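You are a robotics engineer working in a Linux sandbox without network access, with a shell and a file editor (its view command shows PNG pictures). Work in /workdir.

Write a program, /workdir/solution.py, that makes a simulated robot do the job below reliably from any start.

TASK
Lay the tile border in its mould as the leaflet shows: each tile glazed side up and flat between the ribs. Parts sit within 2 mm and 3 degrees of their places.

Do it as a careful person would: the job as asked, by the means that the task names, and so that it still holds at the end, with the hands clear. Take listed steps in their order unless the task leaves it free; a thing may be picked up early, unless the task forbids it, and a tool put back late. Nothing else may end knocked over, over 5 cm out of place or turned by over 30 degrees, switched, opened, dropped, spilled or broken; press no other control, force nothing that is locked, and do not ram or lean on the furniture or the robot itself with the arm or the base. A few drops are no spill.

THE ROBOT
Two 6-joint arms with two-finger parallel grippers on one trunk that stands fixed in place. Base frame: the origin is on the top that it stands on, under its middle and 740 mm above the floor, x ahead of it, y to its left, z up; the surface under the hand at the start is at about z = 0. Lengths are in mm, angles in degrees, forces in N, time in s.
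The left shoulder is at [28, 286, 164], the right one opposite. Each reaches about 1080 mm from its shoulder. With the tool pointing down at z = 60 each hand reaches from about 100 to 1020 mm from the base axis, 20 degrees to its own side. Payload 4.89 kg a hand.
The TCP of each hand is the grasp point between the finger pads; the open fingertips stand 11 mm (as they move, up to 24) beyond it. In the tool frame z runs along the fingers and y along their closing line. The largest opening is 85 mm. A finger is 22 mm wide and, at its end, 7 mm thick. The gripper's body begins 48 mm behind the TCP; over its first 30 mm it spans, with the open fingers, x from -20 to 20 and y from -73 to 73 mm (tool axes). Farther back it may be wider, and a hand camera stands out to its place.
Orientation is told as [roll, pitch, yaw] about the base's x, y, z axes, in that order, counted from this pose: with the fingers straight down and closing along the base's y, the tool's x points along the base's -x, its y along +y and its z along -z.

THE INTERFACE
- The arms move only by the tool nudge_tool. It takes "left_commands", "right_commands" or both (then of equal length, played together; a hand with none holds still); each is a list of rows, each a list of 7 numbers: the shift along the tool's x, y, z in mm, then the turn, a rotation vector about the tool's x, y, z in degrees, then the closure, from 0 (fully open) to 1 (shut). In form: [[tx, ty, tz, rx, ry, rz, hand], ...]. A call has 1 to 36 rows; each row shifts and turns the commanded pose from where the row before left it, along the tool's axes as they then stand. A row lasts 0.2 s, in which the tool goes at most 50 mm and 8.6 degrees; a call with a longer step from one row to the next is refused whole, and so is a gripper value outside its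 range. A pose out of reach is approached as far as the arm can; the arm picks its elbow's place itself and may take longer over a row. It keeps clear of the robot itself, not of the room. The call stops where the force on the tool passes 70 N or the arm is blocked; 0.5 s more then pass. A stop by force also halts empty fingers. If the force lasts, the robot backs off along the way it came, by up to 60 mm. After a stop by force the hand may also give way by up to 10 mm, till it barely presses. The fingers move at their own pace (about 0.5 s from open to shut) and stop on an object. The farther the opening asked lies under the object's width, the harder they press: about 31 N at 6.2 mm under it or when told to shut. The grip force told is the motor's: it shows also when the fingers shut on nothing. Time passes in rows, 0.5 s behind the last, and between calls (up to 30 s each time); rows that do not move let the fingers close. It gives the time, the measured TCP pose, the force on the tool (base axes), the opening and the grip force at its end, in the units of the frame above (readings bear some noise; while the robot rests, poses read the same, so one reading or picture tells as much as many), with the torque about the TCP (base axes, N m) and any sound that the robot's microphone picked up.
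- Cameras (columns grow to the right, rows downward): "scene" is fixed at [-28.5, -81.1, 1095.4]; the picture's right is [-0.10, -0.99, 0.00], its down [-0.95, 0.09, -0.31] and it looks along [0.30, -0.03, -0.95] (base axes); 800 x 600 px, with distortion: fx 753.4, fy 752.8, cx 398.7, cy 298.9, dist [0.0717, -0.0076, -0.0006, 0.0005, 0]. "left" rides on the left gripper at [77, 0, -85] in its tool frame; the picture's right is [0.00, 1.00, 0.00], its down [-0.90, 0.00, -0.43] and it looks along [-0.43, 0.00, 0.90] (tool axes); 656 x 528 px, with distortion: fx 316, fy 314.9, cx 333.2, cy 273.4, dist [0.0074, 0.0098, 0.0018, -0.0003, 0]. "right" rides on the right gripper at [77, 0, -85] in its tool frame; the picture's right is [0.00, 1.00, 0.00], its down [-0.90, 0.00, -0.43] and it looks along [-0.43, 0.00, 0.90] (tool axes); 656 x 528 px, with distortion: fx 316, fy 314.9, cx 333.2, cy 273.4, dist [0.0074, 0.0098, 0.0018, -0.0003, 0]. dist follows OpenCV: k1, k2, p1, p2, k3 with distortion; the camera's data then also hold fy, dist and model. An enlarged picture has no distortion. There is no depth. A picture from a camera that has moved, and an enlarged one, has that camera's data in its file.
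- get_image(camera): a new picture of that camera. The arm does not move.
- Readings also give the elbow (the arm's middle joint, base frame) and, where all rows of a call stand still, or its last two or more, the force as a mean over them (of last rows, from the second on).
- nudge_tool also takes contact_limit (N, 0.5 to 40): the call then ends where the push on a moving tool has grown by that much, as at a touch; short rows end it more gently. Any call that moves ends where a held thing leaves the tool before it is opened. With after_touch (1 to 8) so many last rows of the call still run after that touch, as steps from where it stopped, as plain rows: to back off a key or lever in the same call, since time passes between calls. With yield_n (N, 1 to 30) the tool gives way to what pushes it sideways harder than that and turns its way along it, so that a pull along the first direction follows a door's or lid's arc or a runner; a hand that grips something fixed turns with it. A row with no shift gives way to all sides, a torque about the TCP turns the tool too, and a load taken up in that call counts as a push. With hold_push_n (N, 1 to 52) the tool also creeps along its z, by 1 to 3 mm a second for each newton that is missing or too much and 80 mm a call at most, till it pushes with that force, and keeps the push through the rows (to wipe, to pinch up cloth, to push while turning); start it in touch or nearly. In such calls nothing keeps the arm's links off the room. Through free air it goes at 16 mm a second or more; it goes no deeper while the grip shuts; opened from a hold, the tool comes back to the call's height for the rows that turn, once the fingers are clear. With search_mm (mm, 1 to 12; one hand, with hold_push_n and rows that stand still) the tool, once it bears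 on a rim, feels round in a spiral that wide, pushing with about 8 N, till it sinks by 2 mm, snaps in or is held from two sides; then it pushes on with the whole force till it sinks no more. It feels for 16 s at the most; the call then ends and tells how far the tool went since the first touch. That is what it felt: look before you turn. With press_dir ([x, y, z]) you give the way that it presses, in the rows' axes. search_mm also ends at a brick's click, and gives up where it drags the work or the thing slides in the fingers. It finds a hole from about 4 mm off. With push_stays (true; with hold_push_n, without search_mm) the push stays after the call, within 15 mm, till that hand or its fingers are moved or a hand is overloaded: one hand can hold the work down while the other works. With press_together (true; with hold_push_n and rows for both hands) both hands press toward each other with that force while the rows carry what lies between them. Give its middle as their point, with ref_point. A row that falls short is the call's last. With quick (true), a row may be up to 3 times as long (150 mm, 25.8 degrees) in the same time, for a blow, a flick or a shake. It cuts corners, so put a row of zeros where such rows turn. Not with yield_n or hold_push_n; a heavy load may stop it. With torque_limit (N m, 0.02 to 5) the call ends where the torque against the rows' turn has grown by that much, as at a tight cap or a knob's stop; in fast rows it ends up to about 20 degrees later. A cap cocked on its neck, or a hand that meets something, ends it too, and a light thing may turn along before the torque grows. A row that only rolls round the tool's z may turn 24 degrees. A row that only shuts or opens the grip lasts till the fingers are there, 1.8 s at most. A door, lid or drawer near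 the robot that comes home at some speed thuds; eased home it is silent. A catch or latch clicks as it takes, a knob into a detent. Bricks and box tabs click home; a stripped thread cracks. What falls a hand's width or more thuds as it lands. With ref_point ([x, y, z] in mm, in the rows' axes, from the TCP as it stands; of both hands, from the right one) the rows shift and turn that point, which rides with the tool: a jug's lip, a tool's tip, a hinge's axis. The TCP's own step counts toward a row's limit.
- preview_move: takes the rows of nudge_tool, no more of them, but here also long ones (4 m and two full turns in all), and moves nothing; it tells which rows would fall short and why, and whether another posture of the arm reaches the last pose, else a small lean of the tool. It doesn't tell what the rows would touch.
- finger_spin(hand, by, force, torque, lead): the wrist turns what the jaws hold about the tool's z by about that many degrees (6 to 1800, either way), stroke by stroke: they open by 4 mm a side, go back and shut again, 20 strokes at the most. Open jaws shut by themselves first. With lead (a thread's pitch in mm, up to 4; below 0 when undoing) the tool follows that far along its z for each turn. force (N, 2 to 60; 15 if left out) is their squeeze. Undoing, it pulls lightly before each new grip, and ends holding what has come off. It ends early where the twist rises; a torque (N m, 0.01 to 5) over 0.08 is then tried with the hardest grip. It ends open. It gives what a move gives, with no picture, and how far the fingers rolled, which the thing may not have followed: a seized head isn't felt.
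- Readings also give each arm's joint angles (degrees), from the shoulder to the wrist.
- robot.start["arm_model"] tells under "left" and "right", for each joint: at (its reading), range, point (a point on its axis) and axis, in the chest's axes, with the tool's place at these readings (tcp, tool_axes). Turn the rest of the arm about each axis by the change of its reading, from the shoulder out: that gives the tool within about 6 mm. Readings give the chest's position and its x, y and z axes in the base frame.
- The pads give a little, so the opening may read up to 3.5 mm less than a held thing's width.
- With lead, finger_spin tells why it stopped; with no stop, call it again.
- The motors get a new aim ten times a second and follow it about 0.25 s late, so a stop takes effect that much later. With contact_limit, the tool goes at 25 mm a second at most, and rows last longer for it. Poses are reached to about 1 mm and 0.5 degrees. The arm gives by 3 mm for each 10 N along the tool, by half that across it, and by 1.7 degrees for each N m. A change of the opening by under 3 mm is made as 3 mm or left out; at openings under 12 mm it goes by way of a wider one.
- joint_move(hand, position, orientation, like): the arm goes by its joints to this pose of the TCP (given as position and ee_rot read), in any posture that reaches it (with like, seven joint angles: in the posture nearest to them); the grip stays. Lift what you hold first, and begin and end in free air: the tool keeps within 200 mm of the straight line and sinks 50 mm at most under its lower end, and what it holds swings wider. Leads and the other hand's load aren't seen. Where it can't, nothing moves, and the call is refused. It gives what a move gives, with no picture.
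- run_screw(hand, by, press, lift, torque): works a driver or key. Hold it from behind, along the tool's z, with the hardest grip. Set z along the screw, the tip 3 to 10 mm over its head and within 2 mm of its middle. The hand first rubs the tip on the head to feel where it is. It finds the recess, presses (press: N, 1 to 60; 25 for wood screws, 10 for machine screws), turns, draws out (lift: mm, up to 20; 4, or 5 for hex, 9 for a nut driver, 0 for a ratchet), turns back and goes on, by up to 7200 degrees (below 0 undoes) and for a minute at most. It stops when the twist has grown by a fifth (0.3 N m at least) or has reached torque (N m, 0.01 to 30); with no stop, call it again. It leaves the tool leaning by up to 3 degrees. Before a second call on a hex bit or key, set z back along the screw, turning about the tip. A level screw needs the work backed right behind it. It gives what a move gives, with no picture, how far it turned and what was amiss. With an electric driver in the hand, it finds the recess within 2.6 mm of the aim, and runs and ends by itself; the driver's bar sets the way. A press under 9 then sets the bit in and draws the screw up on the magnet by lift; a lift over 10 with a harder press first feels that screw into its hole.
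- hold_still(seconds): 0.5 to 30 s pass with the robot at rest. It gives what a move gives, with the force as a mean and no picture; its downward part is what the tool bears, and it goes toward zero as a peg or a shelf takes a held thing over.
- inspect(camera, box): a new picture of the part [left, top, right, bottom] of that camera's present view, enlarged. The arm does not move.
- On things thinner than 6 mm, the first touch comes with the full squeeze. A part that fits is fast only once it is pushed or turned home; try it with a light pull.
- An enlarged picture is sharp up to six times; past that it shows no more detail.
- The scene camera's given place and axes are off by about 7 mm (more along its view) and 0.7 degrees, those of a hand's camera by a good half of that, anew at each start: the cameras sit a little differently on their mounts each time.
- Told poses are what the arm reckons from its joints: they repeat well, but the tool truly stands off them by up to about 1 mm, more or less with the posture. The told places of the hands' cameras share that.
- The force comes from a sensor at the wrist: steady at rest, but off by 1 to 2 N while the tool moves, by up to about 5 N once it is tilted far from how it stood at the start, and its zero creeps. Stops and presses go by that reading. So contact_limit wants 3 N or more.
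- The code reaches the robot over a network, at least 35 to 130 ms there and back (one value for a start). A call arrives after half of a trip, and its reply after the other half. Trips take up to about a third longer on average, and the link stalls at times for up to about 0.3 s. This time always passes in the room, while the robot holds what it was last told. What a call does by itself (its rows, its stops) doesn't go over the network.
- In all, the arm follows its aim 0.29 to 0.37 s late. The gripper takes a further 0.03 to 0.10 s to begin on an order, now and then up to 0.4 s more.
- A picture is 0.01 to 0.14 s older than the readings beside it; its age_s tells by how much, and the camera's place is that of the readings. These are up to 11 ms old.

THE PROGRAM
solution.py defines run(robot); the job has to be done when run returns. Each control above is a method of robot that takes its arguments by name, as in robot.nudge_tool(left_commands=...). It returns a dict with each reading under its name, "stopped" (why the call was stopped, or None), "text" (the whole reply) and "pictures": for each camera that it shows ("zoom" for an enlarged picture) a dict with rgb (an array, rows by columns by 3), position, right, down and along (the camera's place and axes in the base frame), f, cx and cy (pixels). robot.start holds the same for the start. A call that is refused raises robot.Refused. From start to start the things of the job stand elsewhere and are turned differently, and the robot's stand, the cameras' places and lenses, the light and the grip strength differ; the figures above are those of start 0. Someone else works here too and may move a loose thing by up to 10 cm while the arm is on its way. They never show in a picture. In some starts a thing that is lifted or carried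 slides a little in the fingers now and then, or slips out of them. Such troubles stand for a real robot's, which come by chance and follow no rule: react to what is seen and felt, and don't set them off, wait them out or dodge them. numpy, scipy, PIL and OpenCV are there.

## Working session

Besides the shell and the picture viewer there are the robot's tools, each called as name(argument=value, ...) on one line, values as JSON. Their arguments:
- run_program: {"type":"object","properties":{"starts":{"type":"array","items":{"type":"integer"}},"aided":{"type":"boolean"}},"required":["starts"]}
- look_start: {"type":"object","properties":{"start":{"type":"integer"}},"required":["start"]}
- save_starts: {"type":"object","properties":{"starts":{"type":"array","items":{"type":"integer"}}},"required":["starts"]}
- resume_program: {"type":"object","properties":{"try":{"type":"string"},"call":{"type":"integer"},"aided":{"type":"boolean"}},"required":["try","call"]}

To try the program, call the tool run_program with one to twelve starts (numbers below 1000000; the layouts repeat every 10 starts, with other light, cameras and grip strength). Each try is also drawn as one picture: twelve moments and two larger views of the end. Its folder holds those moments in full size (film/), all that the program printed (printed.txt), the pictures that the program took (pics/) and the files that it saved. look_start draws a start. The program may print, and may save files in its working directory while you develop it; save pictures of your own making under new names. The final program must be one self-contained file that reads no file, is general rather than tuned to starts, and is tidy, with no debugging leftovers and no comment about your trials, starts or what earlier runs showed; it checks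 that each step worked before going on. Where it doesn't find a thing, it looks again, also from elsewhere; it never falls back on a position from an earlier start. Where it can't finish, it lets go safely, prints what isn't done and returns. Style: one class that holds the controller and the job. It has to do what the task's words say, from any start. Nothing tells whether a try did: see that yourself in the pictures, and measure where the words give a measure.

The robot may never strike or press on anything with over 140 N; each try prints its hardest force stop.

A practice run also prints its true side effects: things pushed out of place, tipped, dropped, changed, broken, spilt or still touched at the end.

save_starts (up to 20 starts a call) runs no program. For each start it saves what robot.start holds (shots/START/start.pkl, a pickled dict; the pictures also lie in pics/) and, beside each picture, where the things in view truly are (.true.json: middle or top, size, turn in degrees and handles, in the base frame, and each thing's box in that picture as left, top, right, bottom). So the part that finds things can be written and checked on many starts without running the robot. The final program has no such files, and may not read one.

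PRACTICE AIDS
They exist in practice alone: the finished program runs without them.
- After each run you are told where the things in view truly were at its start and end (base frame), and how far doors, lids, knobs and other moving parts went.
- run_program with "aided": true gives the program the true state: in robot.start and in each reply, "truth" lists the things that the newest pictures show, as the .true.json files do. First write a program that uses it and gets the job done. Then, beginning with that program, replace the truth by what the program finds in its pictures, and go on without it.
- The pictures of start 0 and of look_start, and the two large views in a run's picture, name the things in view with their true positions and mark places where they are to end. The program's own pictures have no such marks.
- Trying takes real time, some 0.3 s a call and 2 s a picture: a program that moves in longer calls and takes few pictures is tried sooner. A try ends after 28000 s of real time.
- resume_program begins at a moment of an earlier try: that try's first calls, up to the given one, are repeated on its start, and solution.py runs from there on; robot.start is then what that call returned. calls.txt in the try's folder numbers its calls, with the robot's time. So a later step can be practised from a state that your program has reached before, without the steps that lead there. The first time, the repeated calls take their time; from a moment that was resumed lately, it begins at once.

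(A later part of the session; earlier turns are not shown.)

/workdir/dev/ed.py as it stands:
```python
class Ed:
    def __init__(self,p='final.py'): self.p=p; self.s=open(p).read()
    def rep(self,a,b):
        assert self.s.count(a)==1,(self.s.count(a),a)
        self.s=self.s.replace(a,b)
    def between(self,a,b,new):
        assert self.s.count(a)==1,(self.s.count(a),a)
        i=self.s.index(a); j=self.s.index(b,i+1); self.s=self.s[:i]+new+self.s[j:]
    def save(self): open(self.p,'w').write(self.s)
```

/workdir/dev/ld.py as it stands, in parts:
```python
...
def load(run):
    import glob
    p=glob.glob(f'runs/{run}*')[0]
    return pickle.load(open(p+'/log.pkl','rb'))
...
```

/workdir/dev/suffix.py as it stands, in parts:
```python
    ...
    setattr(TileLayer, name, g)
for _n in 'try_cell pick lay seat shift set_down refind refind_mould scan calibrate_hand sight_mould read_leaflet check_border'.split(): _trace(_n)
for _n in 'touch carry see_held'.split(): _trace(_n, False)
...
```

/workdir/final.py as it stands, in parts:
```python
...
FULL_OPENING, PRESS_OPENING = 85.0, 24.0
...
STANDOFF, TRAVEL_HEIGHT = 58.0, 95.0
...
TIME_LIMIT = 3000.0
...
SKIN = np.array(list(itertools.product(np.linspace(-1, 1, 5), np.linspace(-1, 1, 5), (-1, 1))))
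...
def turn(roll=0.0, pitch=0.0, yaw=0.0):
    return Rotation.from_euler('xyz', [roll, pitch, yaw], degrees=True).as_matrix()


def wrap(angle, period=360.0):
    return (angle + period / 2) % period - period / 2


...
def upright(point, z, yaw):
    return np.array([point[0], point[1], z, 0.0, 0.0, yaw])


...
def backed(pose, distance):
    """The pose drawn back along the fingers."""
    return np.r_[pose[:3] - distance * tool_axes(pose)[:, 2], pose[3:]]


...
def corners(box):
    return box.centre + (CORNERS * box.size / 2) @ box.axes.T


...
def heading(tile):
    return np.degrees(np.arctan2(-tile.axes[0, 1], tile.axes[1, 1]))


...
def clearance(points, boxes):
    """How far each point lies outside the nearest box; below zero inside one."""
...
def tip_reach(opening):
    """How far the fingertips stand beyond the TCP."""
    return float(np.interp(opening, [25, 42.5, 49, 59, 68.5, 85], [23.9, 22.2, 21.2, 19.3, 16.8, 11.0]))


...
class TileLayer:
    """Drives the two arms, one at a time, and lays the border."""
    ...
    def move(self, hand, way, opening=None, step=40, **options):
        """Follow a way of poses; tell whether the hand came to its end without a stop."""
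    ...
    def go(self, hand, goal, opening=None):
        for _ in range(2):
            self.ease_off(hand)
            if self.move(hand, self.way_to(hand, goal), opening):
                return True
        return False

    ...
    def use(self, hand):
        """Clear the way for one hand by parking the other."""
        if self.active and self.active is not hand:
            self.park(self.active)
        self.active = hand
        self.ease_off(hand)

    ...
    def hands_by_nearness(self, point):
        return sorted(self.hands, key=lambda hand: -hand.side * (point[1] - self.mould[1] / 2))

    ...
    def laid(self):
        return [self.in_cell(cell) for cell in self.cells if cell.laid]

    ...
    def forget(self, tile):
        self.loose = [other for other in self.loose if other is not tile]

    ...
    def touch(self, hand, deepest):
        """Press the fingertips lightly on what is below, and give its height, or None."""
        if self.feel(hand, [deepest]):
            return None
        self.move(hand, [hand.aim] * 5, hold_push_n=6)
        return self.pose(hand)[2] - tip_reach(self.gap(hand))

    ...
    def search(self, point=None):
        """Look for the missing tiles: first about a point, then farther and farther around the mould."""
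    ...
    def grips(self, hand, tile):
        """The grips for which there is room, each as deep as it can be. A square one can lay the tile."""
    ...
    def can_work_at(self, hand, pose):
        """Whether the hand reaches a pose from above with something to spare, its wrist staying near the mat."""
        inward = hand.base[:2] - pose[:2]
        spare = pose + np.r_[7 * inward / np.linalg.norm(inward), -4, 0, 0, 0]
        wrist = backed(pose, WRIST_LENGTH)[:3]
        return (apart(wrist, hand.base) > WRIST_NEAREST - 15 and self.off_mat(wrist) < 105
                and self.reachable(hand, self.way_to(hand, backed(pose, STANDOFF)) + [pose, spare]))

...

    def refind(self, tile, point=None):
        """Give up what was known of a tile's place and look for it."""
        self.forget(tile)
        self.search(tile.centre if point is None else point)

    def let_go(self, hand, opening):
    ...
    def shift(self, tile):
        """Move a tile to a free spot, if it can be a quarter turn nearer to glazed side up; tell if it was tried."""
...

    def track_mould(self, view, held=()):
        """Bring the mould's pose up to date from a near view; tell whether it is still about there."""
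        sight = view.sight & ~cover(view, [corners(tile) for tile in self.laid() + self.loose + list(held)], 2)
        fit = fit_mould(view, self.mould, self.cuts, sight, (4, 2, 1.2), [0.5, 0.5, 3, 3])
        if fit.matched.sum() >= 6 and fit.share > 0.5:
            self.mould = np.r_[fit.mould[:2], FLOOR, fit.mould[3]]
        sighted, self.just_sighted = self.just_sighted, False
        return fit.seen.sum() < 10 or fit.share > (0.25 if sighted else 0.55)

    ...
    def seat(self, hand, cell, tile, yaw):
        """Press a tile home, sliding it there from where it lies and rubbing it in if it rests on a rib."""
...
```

View /workdir/my/a.png

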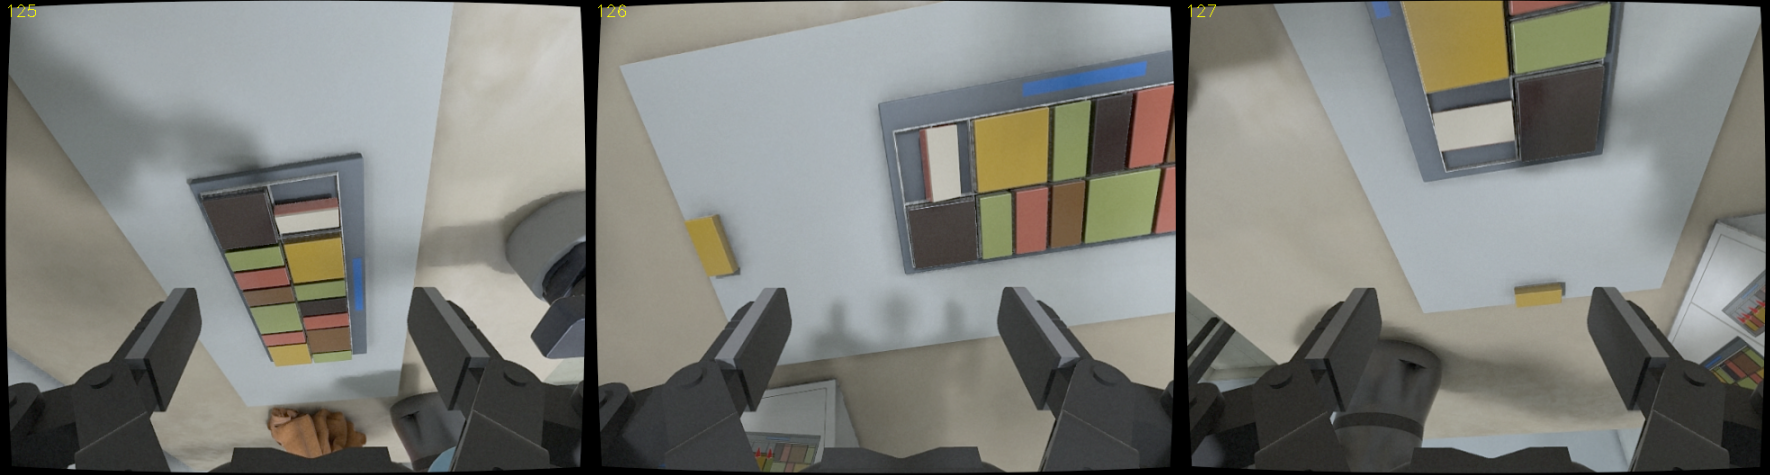

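```bash
cd /workdir && ls dev; cat dev/res*.py 2>/dev/null | head -40; sed -n '/def seat/,/def fill/p' final.py
```

```text
a1.py
a10.py
a11.py
a12.py
a13.py
a14.py
a15.py
a2.py
a3.py
a4.py
a5.py
a6.py
a7.py
a8.py
a9.py
chaos.py
crops.py
e1.py
e2.py
e20.py
e21.py
e22.py
e3.py
ed.py
ld.py
pics.py
suffix.py
t2.py
t3.py
t4.py
t5.py
t6.py
t7.py
t8.py
t_cal.py
v0.py
    def seat(self, hand, cell, tile, yaw):
        """Press a tile home, sliding it there from where it lies and rubbing it in if it rests on a rib."""
        self.forget(tile)
        home, top = self.in_cell(cell), corners(tile)[:, 2].max()
        over = upright(tile.centre, top + tip_reach(PRESS_OPENING) + 8,
                       yaw + wrap(heading(tile) - self.mould[3], 90 if cell.size[0] == LENGTH else 180))
        self.move(hand, self.way_to(hand, over, over[2] if apart(hand.aim, over) < 5 else TRAVEL_HEIGHT))
        self.set_jaws(hand, PRESS_OPENING)
        height = self.touch(hand, at_height(over, LAID_TOP + tip_reach(PRESS_OPENING) - 5))
        for radius in (3, 5):
            if height is None or not LAID_TOP + 1.3 < height < top + RIB_HEIGHT + 2:
                break
            middle = upright(home.centre, hand.aim[2], yaw)
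            rub = [middle + np.r_[turn(yaw=yaw + angle)[:, 0] * radius, 0, 0, 0]
                   for angle in (0, 180, 90, 270, 45, 225, 135, 315)]
            self.move(hand, [middle] + rub + [middle] * 3, step=3.5, hold_push_n=5)
            height = self.pose(hand)[2] - tip_reach(PRESS_OPENING)
        self.move(hand, [backed(hand.aim, 10)])
        self.go(hand, upright(home.centre, TRAVEL_HEIGHT, yaw), 66)
        flush = height is not None and abs(height - LAID_TOP) < 1.3
        cell.laid = flush and glaze_share(self.look(hand, CLOSE_UP), home) > 0.5
        if not cell.laid:
            self.search(home.centre)

    def try_cell(self, cell, attempt):
        """One step toward filling a cell: clear it, lay its tile, or bring that to where it can be laid from."""
        home = self.in_cell(cell)
        strays = [tile for tile in self.loose
                  if kind(tile) != kind(cell) and tile.centre[2] > FLOOR and apart(tile.centre, home.centre) < 70]
        if strays and attempt < 4 and self.shift(strays[0]):
            return
        # A tile that is in the way on the mould goes first, then the one that is easiest to reach.
        tiles = sorted((tile for tile in self.loose if kind(tile) == kind(cell)),
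                       key=lambda tile: (clearance(corners(tile), [self.plate()]).min() > 10 and tile.centre[2] < FLOOR,
                                         -min(apart(tile.centre, hand.base) for hand in self.hands)))
        tile = tiles[attempt // 6 % len(tiles)]
        off = apart(tile.centre, home.centre)
        askew = abs(wrap(heading(tile) - self.mould[3], 90))
        nearly_in = off < 6 and tile.centre[2] < LAID_TOP and askew < 8 and tilt(tile) < 14
        for hand in self.hands_by_nearness(tile.centre):
            self.use(hand)
            yaw = self.laying_yaw(hand, cell)
            if yaw is None:
                continue
            if nearly_in and attempt % 4 < 3:
                return self.seat(hand, cell, tile, yaw)
            for grip in self.grips(hand, tile):
                if grip.square and self.can_work_at(hand, self.grip_pose(tile, grip)):
                    return self.lay(hand, tile, grip, cell, yaw)
            if self.shift(tile):
                return
            if off < 45 and tilt(tile) < 45:
                return self.seat(hand, cell, tile, yaw)
        self.refind(tile)

    def fill(self, cell):
```

```bash
cd /workdir && cp final.py my/final_v4.py && python - <<'E'
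import sys; sys.path.insert(0,'dev')
from ed import Ed
e=Ed()
e.rep('''    def track_mould(self, view, held=()):
''','''    def drag(self, tile):
        """Press on a tile that no grip has room for, slide it to where one has, and look for it again."""
        self.forget(tile)
        hand = self.hands_by_nearness(tile.centre)[0]
        self.use(hand)
        over = upright(tile.centre, corners(tile)[:, 2].max() + tip_reach(PRESS_OPENING) + 8,
                       wrap(heading(tile) - 70, 180) + 70)
        for angle in (0, 180, 90, 270):
            step = 20 * turn(yaw=self.mould[3] + angle)[:, 0]
            moved = Record(**{**vars(tile), 'centre': tile.centre + step})
            skin = moved.centre + (SKIN * tile.size / 2) @ tile.axes.T
            if clearance(skin, self.laid() + self.loose).min() > 0 and self.grips(hand, moved):
                if self.can_work_at(hand, over) and self.go(hand, over, PRESS_OPENING):
                    if self.touch(hand, backed(over, -16)) is not None:
                        self.move(hand, [hand.aim + np.r_[step, 0, 0, 0]], step=3.5, hold_push_n=5)
                    self.move(hand, [backed(hand.aim, STANDOFF)])
                break
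        self.search(tile.centre)

    def track_mould(self, view, held=()):
''')
e.rep('''        if strays and attempt < 4 and self.shift(strays[0]):
            return
''','''        if strays and attempt < 4:
            if not self.shift(strays[0]):
                self.drag(strays[0])
            return
''')
e.rep('''                return self.seat(hand, cell, tile, yaw)
        self.refind(tile)
''','''                return self.seat(hand, cell, tile, yaw)
        self.drag(tile)
''')
e.rep('''    def refind(self, tile, point=None):
        """Give up what was known of a tile's place and look for it."""
        self.forget(tile)
        self.search(tile.centre if point is None else point)
''','''    def refind(self, tile):
        """Give up what was known of a tile's place and look for it."""
        self.forget(tile)
        self.search(tile.centre)
''')
e.save()
E
grep -n 'refind(' final.py; sed -i "s/'try_cell pick lay seat shift set_down/'try_cell pick lay seat drag shift set_down/" dev/suffix.py
cat > dev/mkresume.py <<'E'
import sys,pickle,base64
run,call=sys.argv[1],int(sys.argv[2])
S=pickle.load(open(f'runs/{run}/states.pkl','rb'))
src=open('final.py').read()+open('dev/suffix.py').read()+f'''
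import base64
def _prep(self):
    vars(self).update(pickle.loads(base64.b64decode({base64.b64encode(S[call])!r})))
    global TIME_LIMIT; TIME_LIMIT = self.reading['time_s'] + {sys.argv[3]}
TileLayer.prepare = _prep
_init = TileLayer.__init__
'''
open('solution.py','w').write(src)
E
python dev/mkresume.py 016_start42 818 400; python -c "import solution"
```

```text
980:    def refind(self, tile):
999:            self.refind(tile)
1016:        self.refind(tile)
```

resume_program(try="016_start42", call=818)

```text
start 42: the program ran to its end; ended at 1366 s after 144 calls; force stops 0; side effects: none; picture: runs/017_start42/film.png
truly, at the start (base frame, mm): mosaic mould middle [255.0, 26.0, 16.0], turned -89.0 degrees; square yellow tile middle [358.0, 318.0, 15.0], turned -154.0 degrees; narrow red tile middle [277.0, -209.0, 15.0], turned -89.0 degrees; square green tile middle [266.0, 221.0, 15.0], turned -89.0 degrees; narrow brown tile middle [375.0, -140.0, 15.0], turned 21.0 degrees; narrow red tile middle [194.0, -266.0, 15.0], turned -89.0 degrees; narrow green tile middle [191.0, -156.0, 15.0], turned -89.0 degrees; square black tile middle [179.0, 299.0, 15.0], turned -89.0 degrees; narrow green tile middle [181.0, 219.0, 15.0], turned -89.0 degrees; square brown tile middle [347.0, 236.0, 15.0], turned 103.0 degrees; narrow red tile middle [364.0, -261.0, 15.0], turned -89.0 degrees; narrow black tile middle [192.0, -211.0, 15.0], turned -89.0 degrees; narrow green tile middle [276.0, -154.0, 15.0], turned -89.0 degrees; square yellow tile middle [264.0, 301.0, 15.0], turned -89.0 degrees; narrow red tile middle [362.0, -206.0, 15.0], turned -89.0 degrees; narrow yellow tile middle [279.0, -264.0, 15.0], turned -89.0 degrees
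truly, at the end (base frame, mm): mosaic mould middle [256.0, 26.0, 16.0], turned -89.0 degrees; square yellow tile middle [285.0, 131.0, 25.0], turned -89.0 degrees; narrow red tile middle [234.0, 65.0, 25.0], turned -88.0 degrees; square green tile middle [287.0, 53.0, 25.0], turned -88.0 degrees; narrow brown tile middle [288.0, 14.0, 25.0], turned 91.0 degrees; narrow red tile middle [238.0, -66.0, 25.0], turned 92.0 degrees; narrow green tile middle [232.0, 142.0, 25.0], turned -88.0 degrees; square black tile middle [291.0, -77.0, 25.0], turned -89.0 degrees; narrow green tile middle [236.0, 13.0, 25.0], turned -88.0 degrees; square brown tile middle [234.0, 103.0, 25.0], turned 91.0 degrees; narrow red tile middle [289.0, -12.0, 25.0], turned -89.0 degrees; narrow black tile middle [236.0, 39.0, 25.0], turned -89.0 degrees; narrow green tile middle [290.0, -38.0, 25.0], turned -88.0 degrees; square yellow tile middle [237.0, -27.0, 25.0], turned -89.0 degrees; narrow red tile middle [286.0, 92.0, 25.0], turned -89.0 degrees; narrow yellow tile middle [239.0, -92.0, 25.0], turned -90.0 degrees
scans 1 seats 2 shifts 5 lost 0 real 372 cpu 30
```

```bash
cd /workdir && awk 'length>120' final.py | wc -l && wc -l final.py && tail -80 runs/017_start42/trace.txt
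```

```text
0
1260 final.py
# call 90
> try_cell cell(red,91.0,-26.0) 4 t 1303.5
> lay right red23 [ 240.4 -165.6   15. ] yaw -133.4 tilt 0.0 grip(w49.0 d3 op66.0 sqTrue) cell(red,91.0,-26.0) 91.43 t 1303.5
> pick right red23 [ 240.4 -165.6   15. ] yaw -133.4 tilt 0.0 grip(w49.0 d3 op66.0 sqTrue) t 1303.5
   mv r [ 240.4 -165.6   91.2    0.     0.    46.6] err [-0.4  0.2  0.   0.1  0.2  0. ] op 66.0 F [0.8, -0.4, 0.0]  
   pic 6
   fit red23 [ 244.3 -160.    15. ] yaw -133.5 tilt 0.0 e0.63 c0.95 d [3.9 5.6 0. ]
# call 94
> try_cell cell(red,91.0,-26.0) 5 t 1306.3
> lay right red23 [ 244.3 -160.    15. ] yaw -133.5 tilt 0.0 grip(w49.0 d3 op66.0 sqTrue) cell(red,91.0,-26.0) 91.43 t 1306.3
> pick right red23 [ 244.3 -160.    15. ] yaw -133.5 tilt 0.0 grip(w49.0 d3 op66.0 sqTrue) t 1306.3
   mv r [ 244.3 -160.    91.2    0.     0.    46.5] err [-0.2  0.1  0.2  0.   0.2  0.1] op 66.0 F [0.5, -0.7, 0.0]  
   pic 7
   fit red23 [ 244. -160.   15.] yaw -133.1 tilt 0.0 e0.64 c0.94 d [-0.2 -0.   0. ]
   mv r [ 244.  -160.    63.2    0.     0.    46.9] err [ 0.1 -0.  -0.2  0.   0.2  0.2] op 66.0 F [0.3, -0.3, 0.3]  
   mv r [ 244.  -160.    41.2    0.     0.    46.9] err [ 0.1  0.1 -0.6  0.   0.2  0.2] op 66.0 F [0.6, -0.3, 0.2] [4] 
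   mv r [ 244.  -160.    33.2    0.     0.    46.9] err [-0.   0.1 -0.3  0.  -0.5  0.2] op 66.0 F [0.4, -0.2, 0.8] [4] 
   mv r [ 244.  -159.9   33.1    0.    -0.2   47. ] err [-0.1  0.   0.1  0.  -0.4  0.1] op 49.1 F [0.7, -0.3, 1.4]  
< pick [ 0.1 -0.  18.2]
   mv r [237.7 -64.5  67.2   0.    0.   91.4] err [ 0.   0.2 -0.4  0.2  0.2 -0.2] op 49.1 F [1.0, -0.2, 0.0]  
< carry True
   pic 8
   fit red23 [237.1 -64.2  47.9] yaw 91.2 tilt 0.3 e0.59 c0.97 d [-0.6  0.3  3.3]
< see_held red23 [237.3 -64.5  48.3] yaw 91.2 tilt 0.3
   mould fit([261.3  27.   19.  -88.6] 0.83 n18) d [-0.1 -0.2 -0.  -0. ]
   mv r [237.9 -64.4  54.2   0.    0.   91.4] err [ 0.2 -0.2 -0.1  0.2  0.2 -0.3] op 49.1 F [0.6, -0.8, 0.0] [4] 
   mv r [237.9 -64.4  41.2   0.    0.   91.4] err [ 0.2 -0.2 11.1  0.1  0.2 -0.3] op 49.1 F [1.1, -0.2, 1.0] [4]  the force on the tool changed by as much as 
   mv r [238.1 -64.6  52.3   0.1   0.2  91.1] err [ 0.   0.  -0.1  0.   0.   0.5] op 57.1 F [0.7, -0.3, 0.4]  
> seat right cell(red,91.0,-26.0) red23 [237.5 -64.6  25. ] yaw -88.6 tilt 0.0 91.40 t 1320.4
   mv r [237.5 -64.6  62.9   0.    0.   91.4] err [ 0.6 -0.1  0.2  0.  -0.4  0.2] op 57.1 F [0.6, -0.1, -0.4]  
   mv r [237.8 -64.7  63.    0.   -0.2  91.5] err [ 0.3 -0.   0.   0.  -0.2  0.1] op 24.0 F [0.6, -0.2, -0.5]  
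   mv r [237.5 -64.6  49.9   0.    0.   91.4] err [ 0.3  0.1  4.9  0.  -0.3  0.2] op 24.0 F [0.7, -0.4, 1.3] [4]  the force on the tool changed by as much as 
   mv r [237.8 -64.5  54.8   0.   -0.3  91.6] err [ 0.1  0.  -0.1  0.   0.   0. ] op 24.0 F [0.0, -1.3, 6.2] [6] 
< touch 30.80
   mv r [237.8 -64.6  64.8   0.   -0.3  91.6] err [-0.1 -0.  -1.7  0.  -0.1  0. ] op 24.0 F [0.9, -0.5, -0.4]  
   mv r [237.5 -64.6  95.    0.    0.   91.4] err [-0.6  0.  -0.1 -0.3  0.3 -0.2] op 66.5 F [0.8, -0.4, -0.3]  
   pic 9
# call 114
> try_cell cell(yellow,117.0,-26.0) 0 t 1328.3
> lay right yellow23 [ 279.3 -263.3   15. ] yaw -88.8 tilt 0.0 e0.73 c0.99 grip(w49.0 d3 op66.0 sqTrue) cell(yellow,117.0,-26.0) 91.40 t 1328.3
> pick right yellow23 [ 279.3 -263.3   15. ] yaw -88.8 tilt 0.0 e0.73 c0.99 grip(w49.0 d3 op66.0 sqTrue) t 1328.3
   mv r [ 279.3 -263.3   91.2    0.     0.    91.2] err [-0.2 -0.4  0.7 -0.1  0.2  0.1] op 66.5 F [0.6, 0.2, 0.3]  
   pic 10
   fit yellow23 [ 278.7 -263.5   15. ] yaw -88.6 tilt 0.0 e0.69 c0.96 d [-0.6 -0.3  0. ]
   mv r [ 278.7 -263.5   63.2    0.     0.    91.4] err [-1.  -0.1  0.1 -0.1  0.3 -0.1] op 66.5 F [0.9, -0.7, 0.4]  
   mv r [ 278.7 -263.5   41.2    0.     0.    91.4] err [ 0.2  0.1 -0.5 -0.1 -0.2 -0.1] op 66.5 F [1.0, -0.4, 0.5] [4] 
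   mv r [ 278.7 -263.5   33.2    0.     0.    91.4] err [-0.3  0.  -0.4 -0.1 -0.2 -0.1] op 66.5 F [0.8, -0.3, 0.1] [4] 
   mv r [ 278.6 -263.5   33.    -0.    -0.1   91.3] err [-0.2  0.   0.2 -0.1 -0.1 -0. ] op 48.8 F [1.1, -0.5, 0.8]  
< pick [ 0.1 -0.  18.2]
   mv r [238.1 -90.6  67.2   0.    0.   91.4] err [ 0.5  0.5  0.3  0.2  0.2 -0.1] op 48.8 F [0.9, -0.5, -0.1]  
< carry True
   pic 11
   fit yellow23 [238.2 -90.   48.6] yaw 91.3 tilt 0.3 e0.65 c1.00 d [-0.4  0.3  3.3]
< see_held yellow23 [238.2 -90.2  48.9] yaw 91.3 tilt 0.3
   mould fit([261.3  26.5  19.  -88.6] 0.90 n9) d [ 0.  -0.5 -0.   0. ]
   mv r [238.6 -90.9  54.2   0.    0.   91.4] err [ 0.3 -0.5 -0.3  0.1  0.1 -0.1] op 48.8 F [0.8, -0.1, 0.0] [4] 
   mv r [238.6 -90.9  41.2   0.    0.   91.4] err [ 0.3 -0.2 11.   0.1  0.1 -0.1] op 48.8 F [1.2, 0.2, 1.1] [4]  the force on the tool changed by as much as 
   mv r [238.9 -91.1  52.2   0.1   0.1  91.3] err [-0.1  0.  -0.1  0.   0.   0. ] op 56.8 F [1.0, -0.3, 0.4]  
> seat right cell(yellow,117.0,-26.0) yellow23 [238.2 -91.1  25. ] yaw -88.6 tilt 0.0 91.41 t 1343.9
   mv r [238.2 -91.1  62.9   0.    0.   91.4] err [-0.3  0.1 -0.7  0.   0.   0.4] op 56.8 F [0.7, -0.3, -0.1]  
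   mv r [238.1 -91.   62.5   0.    0.   91.6] err [-0.2  0.  -0.4  0.   0.   0.2] op 24.0 F [0.8, -0.5, -0.4]  
   mv r [238.2 -91.1  49.9   0.    0.   91.4] err [-0.4 -0.   4.9  0.   0.  -0.1] op 24.0 F [0.9, -0.4, 1.2] [4]  the force on the tool changed by as much as 
   mv r [237.8 -91.1  54.8   0.    0.   91.3] err [ 0.1  0.   0.  -0.1  0.   0. ] op 24.0 F [0.1, -1.1, 3.7] [6] 
< touch 30.90
   mv r [237.8 -91.1  64.8  -0.    0.   91.3] err [ 0.1 -0.2 -1.3  0.   0.   0. ] op 24.0 F [0.7, -0.4, -0.4]  
   mv r [238.2 -91.1  95.    0.    0.   91.4] err [ 0.1  0.4 -0.4  0.   0.1 -0.1] op 66.0 F [1.0, -0.5, -0.4]  
   pic 12
> check_border t 1352.2
   mv r [261.7   4.9 188.5   0.  -15.   91. ] err [-0.5  0.  -0.2  0.   0.   0.2] op 85.2 F [0.6, -0.6, -0.1]  
   pic 13
   mv r [298.9  27.2 185.7   0.    5.    1. ] err [ 0.3  0.2 -0.2  0.1  0.   0.1] op 85.2 F [0.5, -0.5, 0.0]  
   pic 14
   mv r [260.9  48.2 188.5   0.  -15.  -89. ] err [-0.2  0.3  0.1  0.1  0.2 -0.1] op 85.2 F [1.2, -0.8, -0.2]  
   pic 15
   share yellow 0.75
   share black 0.5
   share green 0.25
   share brown 0.87
   share yellow 0.25
   mv r [ 400. -330.  330.    0.    0.    0.] err [ 0.7  0.4 -0.1  0.1 -0.1  0.1] op 85.2 F [0.5, 0.1, 0.1]  
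```

```bash
cd /workdir && sed -n 1,420p final.py
```

```text
"""Lay a tile border in its mould as the leaflet shows.

Each hand's camera is first calibrated on the mould's ribs. The ribs give the cells, the leaflet
their glazes. The tiles are then found, laid row by row, pressed home and checked.

Lengths are in mm and angles in degrees. A pose is [x, y, z, roll, pitch, yaw] of the TCP. The
mould is [x, y, z, yaw] of the middle of its floor; u runs along it, v away from its blue strip.
"""
import itertools
from types import SimpleNamespace as Record

import cv2
import numpy as np
from scipy.optimize import least_squares
from scipy.spatial.transform import Rotation

# The mould. Each hand's heights are shifted so that the floor, as it feels it, lies at FLOOR.
FLOOR, PLATE_THICKNESS = 19.0, 10.0
PLATE = np.array([[-138, -72], [138, -72], [138, 60], [-138, 60]], np.float32)
FLOOR_TINT = np.array([0.88, 1.0, 1.12])
STRIP_V = -63.4
PITCH, UNITS, ROW = 26.0, 10, 52.0
RIB_HEIGHT, RIB_FOOT, RIB_CREST = 4.0, 1.05, 0.25
ALL_CUTS = [(row, k) for row in (1, -1) for k in range(UNITS + 1)]

# The tiles. Their z axis points out of the glazed face; the glaze runs most of the way down their sides.
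LENGTH, THICKNESS, JOINT, ROUNDING = 49.0, 12.0, 3.0, 1.5
HUES = {'red': (7, 11), 'brown': (27.5, 8.5), 'yellow': (45.5, 9), 'green': (77, 18)}
GLAZES = list(HUES) + ['black']
MAT = FLOOR - PLATE_THICKNESS
LAID_TOP = FLOOR + THICKNESS

# The stances that a tile is sought in: its roll and pitch, and how far it may lean from that.
FLAT = [(0, 0, 0)]
FALLEN = [(0, 0, 0), (0, 0, 12), (0, 0, 55), (0, 90, 20), (90, 0, 10)]
FACE_DOWN = [(0, 180, 0), (0, 180, 12), (0, 180, 50)]

# The hands.
DOWN = np.diag([-1.0, 1.0, -1.0])
FULL_OPENING, PRESS_OPENING = 85.0, 24.0
CAMERA = np.array([77.0, 0.0, -85.0])
WRIST_LENGTH, WRIST_NEAREST, ARM_RADIUS = 260.0, 243.0, 75.0
STANDOFF, TRAVEL_HEIGHT = 58.0, 95.0
CLOSE_UP = [170, 130, 498, 394]
TIME_LIMIT = 3000.0

UP = np.array([0.0, 0.0, 1.0])
CORNERS = np.array(list(itertools.product((-1.0, 1.0), repeat=3)))
EDGES = [(axis, signs) for axis in range(3) for signs in itertools.product((-1.0, 1.0), repeat=2)]
EDGE_SIDES = np.array([np.insert(signs, axis, 0.0) for axis, signs in EDGES])
EDGE_WAYS = np.eye(3)[[axis for axis, _ in EDGES]]
SKIN = np.array(list(itertools.product(np.linspace(-1, 1, 5), np.linspace(-1, 1, 5), (-1, 1))))
SIDEWAYS = np.array([[np.cos(angle), np.sin(angle), 0] for angle in np.radians(np.arange(0, 360, 60))])
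FACE_SPOTS = np.array([[x, y, 1] for x in (-0.75, -0.3, 0.3, 0.75) for y in (-0.85, -0.3, 0.3, 0.85)])
SIDE_SPOTS = np.array([[1, along, z] for along in (-0.8, -0.3, 0.3, 0.8) for z in (-0.1, 0.6)])


# ---------------------------------------------------------------- geometry

def turn(roll=0.0, pitch=0.0, yaw=0.0):
    return Rotation.from_euler('xyz', [roll, pitch, yaw], degrees=True).as_matrix()


def wrap(angle, period=360.0):
    return (angle + period / 2) % period - period / 2


def ramp(value, zero, one):
    return np.clip((value - zero) / (one - zero), 0, 1)


def apart(a, b):
    """The level distance between two points."""
    return float(np.hypot(a[0] - b[0], a[1] - b[1]))


def tool_axes(pose):
    return turn(*pose[3:]) @ DOWN


def pose_of(position, axes):
    return np.r_[position, Rotation.from_matrix(axes @ DOWN).as_euler('xyz', degrees=True)]


def upright(point, z, yaw):
    return np.array([point[0], point[1], z, 0.0, 0.0, yaw])


def at_height(pose, z):
    return np.r_[pose[:2], z, pose[3:]]


def backed(pose, distance):
    """The pose drawn back along the fingers."""
    return np.r_[pose[:3] - distance * tool_axes(pose)[:, 2], pose[3:]]


def gaze(target, distance, lean, yaw):
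    """The pose whose camera has the target in the free middle of its picture."""
    line = turn(pitch=-12) @ UP
    return np.r_[target - turn(0, lean, yaw) @ DOWN @ (CAMERA + distance * line), 0, lean, yaw]


def on_mould(mould, uvz):
    return mould[:3] + np.asarray(uvz, float) @ turn(yaw=mould[3]).T


def corners(box):
    return box.centre + (CORNERS * box.size / 2) @ box.axes.T


def tilt(tile):
    return np.degrees(np.arccos(np.clip(tile.axes[2, 2], -1, 1)))


def heading(tile):
    return np.degrees(np.arctan2(-tile.axes[0, 1], tile.axes[1, 1]))


def kind(tile):
    return tile.glaze, tile.size[0]


def clearance(points, boxes):
    """How far each point lies outside the nearest box; below zero inside one."""
    nearest = np.full(points.shape[:-1], np.inf)
    for box in boxes:
        beyond = abs((points - box.centre) @ box.axes) - box.size / 2
        nearest = np.minimum(nearest, np.linalg.norm(np.maximum(beyond, 0), axis=-1) + np.minimum(beyond.max(-1), 0))
    return nearest


def unrest(centres, axes, size, solids):
    """How far each of many poses of a tile sinks into the solids, and how far it would fall or tip."""
    arms = (SKIN * (size / 2 - ROUNDING)) @ axes.transpose(0, 2, 1)
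    gaps = clearance(centres[:, None] + arms, solids)
    # A thing at rest is borne on every side of its middle; it may lie on ribs, which aren't among the solids.
    borne = np.where(arms @ SIDEWAYS.T > -1, gaps[..., None], 100).min(1).max(1)
    return np.maximum(-gaps.min(1), 0), np.maximum(borne - ROUNDING - RIB_HEIGHT, 0)


def tip_reach(opening):
    """How far the fingertips stand beyond the TCP."""
    return float(np.interp(opening, [25, 42.5, 49, 59, 68.5, 85], [23.9, 22.2, 21.2, 19.3, 16.8, 11.0]))


def gripper_parts(opening):
    """Pads, links and body in the tool's frame, each as the corners of a convex solid."""
    tip, inner = tip_reach(opening), opening / 2

    def slab(x, y0, y1, z):
        return [[side * x, y, z] for side in (-1, 1) for y in (y0, y1)]

    pad = slab(11, inner, inner + 7, tip) + slab(11, inner, inner + 9, tip - 38)
    link = slab(8, inner + 4, inner + 13, tip - 9) + slab(16, inner + 6, inner + 30, tip - 38) + slab(21, 24, 73, -56)
    body = slab(21, -73, 73, -54) + slab(38, -73, 73, -70)
    return [np.array(part) * [1, side, 1] for part in (pad, link) for side in (-1, 1)] + [np.array(body)]


def hand_outline(opening):
    """Points on the hand, its camera and its wrist that could meet something first, in the tool's frame."""
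    parts = gripper_parts(opening)
    pads = [(a + b) / 2 for pad in parts[:2] for a, b in itertools.combinations(pad[:4], 2)]
    pads += [point - rise * UP for pad in parts[:2] for point in pad[:4] for rise in (5, 10, 20)]
    behind = np.vstack([CAMERA + CORNERS * [25, 25, 15], CORNERS * [45, 45, 50] - 150 * UP])
    return np.vstack(parts + pads + [behind])


# ---------------------------------------------------------------- pictures

def make_view(picture, pose, opening, hand, arms):
    """A picture as a pinhole view in balanced colours, with the fingers and the arms masked."""
    rgb, f = np.ascontiguousarray(picture['rgb']), picture['f']
    frame = np.full(rgb.shape[:2], 255, np.uint8)
    if picture.get('dist') is not None:
        lens, pinhole = (np.array([[f, 0, picture['cx']], [0, fy, picture['cy']], [0, 0, 1]])
                         for fy in (picture.get('fy', f), f))
        rgb, frame = (cv2.undistort(image, lens, np.array(picture['dist'], float), None, pinhole)
                      for image in (rgb, frame))
    axes = Rotation.from_matrix(np.stack([picture['right'], picture['down'], picture['along']], 1)).as_matrix()
    view = Record(rgb=(rgb * hand.gains).astype(np.float32), f=f, middle=np.array([picture['cx'], picture['cy']]),
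                  told=(picture['position'] - hand.shift, axes), pose=pose, slopes={},
                  frame=cv2.erode(frame, np.ones((5, 5), np.uint8), borderValue=0) == 255)
    set_mount(view, hand.mount)
    parts = [pose[:3] + part @ tool_axes(pose).T for part in gripper_parts(opening)]
    margin = int(f / 100 * (0.5 if hand.calibrated else 8))
    view.sight = view.frame & ~cover(view, parts, margin) & ~cover_balls(view, arms)
    view.white = max(np.percentile(view.rgb.max(2)[view.sight], 85), 1.0)
    soft = cv2.GaussianBlur(view.rgb, (0, 0), 0.8)
    view.glaze, view.biscuit = glaze_maps(soft, view.white), biscuit_map(soft, view.white)
    red, green, blue = np.log(view.rgb + 0.12 * view.white).transpose(2, 0, 1)
    view.tones = np.dstack([(red + green + blue) / 3, 2 * (red - green), 2 * (green - blue)]).astype(np.float32)
    return view


def set_mount(view, mount):
    """Correct the camera's told place by a shift and a rotation vector in its own axes."""
    position, axes = view.told
    view.eye = position + axes @ mount[:3]
    view.axes = axes @ Rotation.from_rotvec(mount[3:], degrees=True).as_matrix()


def project(view, points):
    local = (points - view.eye) @ view.axes
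    return local[..., :2] / np.maximum(local[..., 2:], 5.0) * view.f + view.middle


def onto_level(view, pixels, z):
    rays = np.c_[(pixels - view.middle) / view.f, np.ones(len(pixels))] @ view.axes.T
    return view.eye + rays * (z - view.eye[2]) / np.minimum(rays[:, 2:], -0.05)


def sample(image, pixels):
    """The image's values at the pixels; zero outside it."""
    image = image.astype(np.float32, copy=False)
    rows = pixels.reshape(-1, pixels.shape[-2], 2).astype(np.float32)
    parts = [cv2.remap(image, rows[i:i + 30000], None, cv2.INTER_LINEAR) for i in range(0, len(rows), 30000)]
    return np.concatenate(parts).reshape(pixels.shape[:-1] + image.shape[2:])


def cover(view, solids, grow=0):
    """The pixels that convex solids take up."""
    mask = np.zeros(view.frame.shape, np.uint8)
    for points in solids:
        cv2.fillConvexPoly(mask, cv2.convexHull(np.round(project(view, points).clip(-4000, 4000)).astype(np.int32)), 1)
    return cv2.dilate(mask, np.ones((2 * grow + 1,) * 2, np.uint8)) > 0


def cover_balls(view, centres):
    """The pixels that balls as thick as an arm take up."""
    pixels = np.indices(view.frame.shape).T[..., ::-1].transpose(1, 0, 2)
    rays = np.dstack([(pixels - view.middle) / view.f, np.ones(view.frame.shape)]).astype(np.float32)
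    rays /= np.linalg.norm(rays, axis=2, keepdims=True)
    local = ((centres - view.eye) @ view.axes).astype(np.float32)
    return (rays @ local.T > np.sqrt(np.maximum((local ** 2).sum(1) - ARM_RADIUS ** 2, 1))).any(2)


def glaze_maps(rgb, white):
    """For each glaze, how much each pixel looks like it, from 0 to 1."""
    hue, vivid, value = cv2.split(cv2.cvtColor((rgb / white).astype(np.float32), cv2.COLOR_RGB2HSV))
    coloured = ramp(vivid * value / (value + 0.04), 0.19, 0.31)
    maps = {name: coloured * ramp(abs(wrap(hue - middle)), span + 3, span - 3) for name, (middle, span) in HUES.items()}
    # Black glaze is a little purple, shadows are a little green and the mould's floor is blue.
    red, green, blue = np.log(rgb + 3).transpose(2, 0, 1)
    lightness = value * (1 - 5 * np.clip(red + blue - 2 * green, -0.1, 0.07)) * (1 + 0.5 * ramp(blue - red, 0.09, 0.2))
    maps['black'] = ramp(lightness, 0.58, 0.36) * ramp(vivid * value, 0.13, 0.07)
    return maps


def biscuit_map(rgb, white):
    """How much each pixel looks like a tile's bare underside, which is light and a little warm."""
    red, green, blue = np.log(rgb + 3).transpose(2, 0, 1)
    return (ramp(abs(red - blue - 0.11), 0.13, 0.07) * ramp(abs(red - green - 0.02), 0.1, 0.05)
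            * ramp(rgb.max(2) / white, 0.35, 0.55)).astype(np.float32)


# ---------------------------------------------------------------- the mould

def rib_spots(cuts):
    """Points on the ribs' feet, five for each cross rib first, and the direction across the rib at each."""
    spots = [[(k - UNITS / 2) * PITCH, row * v, 0, 1, 0, 0] for row, k in cuts for v in (8, 17, 26, 35, 44)]
    spots += [[(k + part - UNITS / 2) * PITCH, v, 0, 0, 1, 0]
              for v in (-ROW, 0, ROW) for k in range(UNITS) for part in (0.3, 0.7)]
    return np.hsplit(np.array(spots, float), 2)


def rib_outline(view, mould, ribs):
    """Where the ribs should show: middle, half width, direction across, and one mm along."""
    spots, across = ribs
    points = [spots, spots + across[:, [1, 0, 2]]]
    points += [spots + side * width * across + z * UP
               for side in (-1, 1) for width, z in ((RIB_FOOT, 0), (RIB_CREST, RIB_HEIGHT))]
    pixels = project(view, on_mould(mould, np.stack(points)))
    along = pixels[1] - pixels[0]
    normal = along[:, ::-1] * [1, -1] / np.linalg.norm(along, axis=1, keepdims=True)
    offsets = ((pixels[2:] - pixels[0]) * normal).sum(-1)
    low, high = offsets.min(0)[:, None], offsets.max(0)[:, None]
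    return pixels[0] + normal * (low + high) / 2, (high - low) / 2, normal, along


def measure_ribs(view, mould, ribs, reach, sight):
    """The light ridges that lie within reach of where the ribs should show."""
    middle, half, normal, along = rib_outline(view, mould, ribs)
    scale = np.linalg.norm(along, axis=1, keepdims=True)
    steps, gap = np.linspace(-reach, reach, 41) * scale, np.maximum(0.8, 0.3 * scale)
    grey = cv2.GaussianBlur(np.log(view.rgb.mean(2) + 10), (0, 0), 0.7)

    def level(offset):
        line = middle[:, None] + normal[:, None] * (steps + offset)[..., None]
        return np.mean([sample(grey, line + k * along[:, None]) for k in (-3, -1.5, 0, 1.5, 3)], 0)

    rise, fall = level(gap - half) - level(-gap - half), level(half - gap) - level(half + gap)
    weaker = np.minimum(rise, fall)
    best = np.arange(len(middle)), (weaker + 0.25 * (rise + fall)).argmax(1)
    seen = sample(sight, middle) > 0.99
    return Record(pixels=middle + normal * steps[best][:, None], weights=normal / scale,
                  seen=seen, good=seen & (weaker[best] > 0.06))


def rib_errors(view, mould, ribs, found):
    return ((rib_outline(view, mould, ribs)[0] - found.pixels) * found.weights).sum(1)


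def fit_mould(view, mould, cuts, sight, reaches, stiffness):
    """The mould moved onto the ribs in one view, with the rib points that were seen and that matched."""
    ribs, start = rib_spots(cuts), mould

    def errors(pose):
        error = rib_errors(view, pose, ribs, found)[found.good]
        return np.r_[error / np.hypot(1, 4 * error / reach), (pose - start) * stiffness]

    for reach in reaches:
        found = measure_ribs(view, mould, ribs, reach, sight)
        mould = least_squares(errors, mould).x
    matched = found.good & (abs(rib_errors(view, mould, ribs, found)) < 0.7)
    return Record(mould=mould, seen=found.seen, matched=matched, share=matched.sum() / max(found.seen.sum(), 10))


def match_mould(view, guesses, cuts):
    """The fit that matches the most ribs among those begun from several guesses, or None."""
    fits = [fit_mould(view, guess, cuts, view.sight, (9, 6, 3, 1.5), [0.01, 0.01, 0.01, 0.05]) for guess in guesses]
    return max(fits, key=lambda fit: fit.matched.sum(), default=None)


def find_mould(view, cuts):
    """The best fit among those begun from anything like the blue strip, or None."""
    red, green, blue = view.rgb.transpose(2, 0, 1)
    vivid = (blue - red > 0.42 * blue + 4) & (blue > 1.2 * green) & view.sight
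    count, labels = cv2.connectedComponents(vivid.astype(np.uint8))
    guesses = []
    for label in np.flatnonzero(np.bincount(labels[vivid], minlength=count) > 40):
        points = onto_level(view, np.argwhere(labels == label)[:, ::-1], FLOOR)[:, :2].astype(np.float32)
        centre, size, _ = cv2.minAreaRect(points)
        if 62 < max(size) < 100 and 4 < min(size) < 18:
            along = np.linalg.eigh(np.cov(points.T))[1][:, 1]
            guesses += [np.r_[centre + STRIP_V * np.array([y, -x]), FLOOR, np.degrees(np.arctan2(y, x))]
                        for x, y in (along, -along)]
    return match_mould(view, guesses, cuts)


def calibrate(views, fits, cuts, floor):
    """The camera's mount and the mould's pose that agree with all views, and the error that is left."""
    ribs, moulds = rib_spots(cuts), [fit.mould for fit in fits]
    state = np.r_[np.zeros(6), moulds[0][[0, 1, 3]]]

    def errors(x):
        parts = [0.1 * x[:3], 1.5 * x[3:6]]
        for view, found in zip(views, founds):
            set_mount(view, x[:6])
            parts.append(rib_errors(view, np.insert(x[6:], 2, floor), ribs, found)[found.good])
        return np.concatenate(parts)

    for _ in range(3):
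        founds = [measure_ribs(view, mould, ribs, 1.5, view.sight) for view, mould in zip(views, moulds)]
        for view, mould, found in zip(views, moulds, founds):
            found.good &= abs(rib_errors(view, mould, ribs, found)) < 0.8
        state = least_squares(errors, state).x
        error = np.median(abs(errors(state)))
        moulds = [np.insert(state[6:], 2, floor)] * len(views)
    return state[:6], moulds[0], error


def present_cuts(views, mould):
    """Those of all possible cross ribs that the views show."""
    fits = [fit_mould(view, mould, ALL_CUTS, view.sight, (1.5,), [1, 1, 1, 3]) for view in views]
    seen, matched = (sum(getattr(fit, name)[:5 * len(ALL_CUTS)].reshape(-1, 5).sum(1) for fit in fits)
                     for name in ('seen', 'matched'))
    return [cut for cut, met in zip(ALL_CUTS, matched > 0.45 * seen) if met or cut[1] in (0, UNITS)]


def cells_between(cuts):
    """The cells in the leaflet's order: the far row, then the row by the strip, each from left to right."""
    cells = []
    for row in (1, -1):
        marks = sorted(k for r, k in cuts if r == row)
        cells += [Record(u=(a + b - UNITS) / 2 * PITCH, v=row * ROW / 2, glaze=None, laid=False,
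                         size=np.array([(b - a) * PITCH - JOINT, LENGTH, THICKNESS]))
                  for a, b in zip(marks, marks[1:])]
    return cells


# ---------------------------------------------------------------- the leaflet

def dark_quads(view):
    """Four-cornered dark pictures on light paper, as corner pixels running anticlockwise."""
    least = cv2.GaussianBlur(view.rgb.min(2), (0, 0), 0.7)
    quads = []
    for span, share in itertools.product((61, 161), (0.4, 0.5, 0.62)):
        paper = cv2.morphologyEx(least, cv2.MORPH_CLOSE, np.ones((span, span), np.uint8))
        ink = cv2.morphologyEx((least < share * paper).astype(np.uint8), cv2.MORPH_OPEN, np.ones((3, 3), np.uint8))
        for outline in cv2.findContours(ink, cv2.RETR_LIST, cv2.CHAIN_APPROX_SIMPLE)[0]:
            hull = cv2.convexHull(outline)
            quad = cv2.approxPolyDP(hull, 0.025 * cv2.arcLength(hull, True), True)[:, 0].astype(np.float32)
            if len(quad) == 4 and cv2.contourArea(outline) > max(800, 0.9 * cv2.contourArea(hull)):
                quads.append(quad if cv2.contourArea(quad, oriented=True) < 0 else quad[::-1])
    return quads


def read_panel(view, quad, cells):
    """How sure it is that the quad shows the finished border, and the glaze that it gives each cell."""
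    warp = cv2.getPerspectiveTransform(PLATE, quad)

    def patch(u, v, du, dv):
        grid = [[u + a * du, v + b * dv] for a, b in itertools.product(np.linspace(-1, 1, 7), repeat=2)]
        return sample(view.rgb, cv2.perspectiveTransform(np.array([grid]), warp))

    red, _, blue = np.array([patch(0, STRIP_V + dv, 25, 1.5)[0].mean(0) for dv in (-3, 0, 3)]).T
    if ((blue - red) / (blue + 5)).max() < 0.3:
        return 0.0, []
    white = max(np.median([patch(u, 0, 3, 50).max(2) for u in (-146, 146)]), 1.0)
    shares = [[share.mean() for share in glaze_maps(patch(cell.u, cell.v, cell.size[0] / 2 - 6, 15), white).values()]
              for cell in cells]
    glazes, ranked = [GLAZES[k] for k in np.argmax(shares, 1)], np.sort(shares, 1)
    return (ranked[:, -1] - ranked[:, -2]).min() * (len(set(glazes)) > 2), glazes


def read_pattern(view, cells):
    readings = [read_panel(view, np.roll(quad, k, 0), cells) for quad in dark_quads(view) for k in range(4)]
    return max(readings, default=(0.0, []))
```

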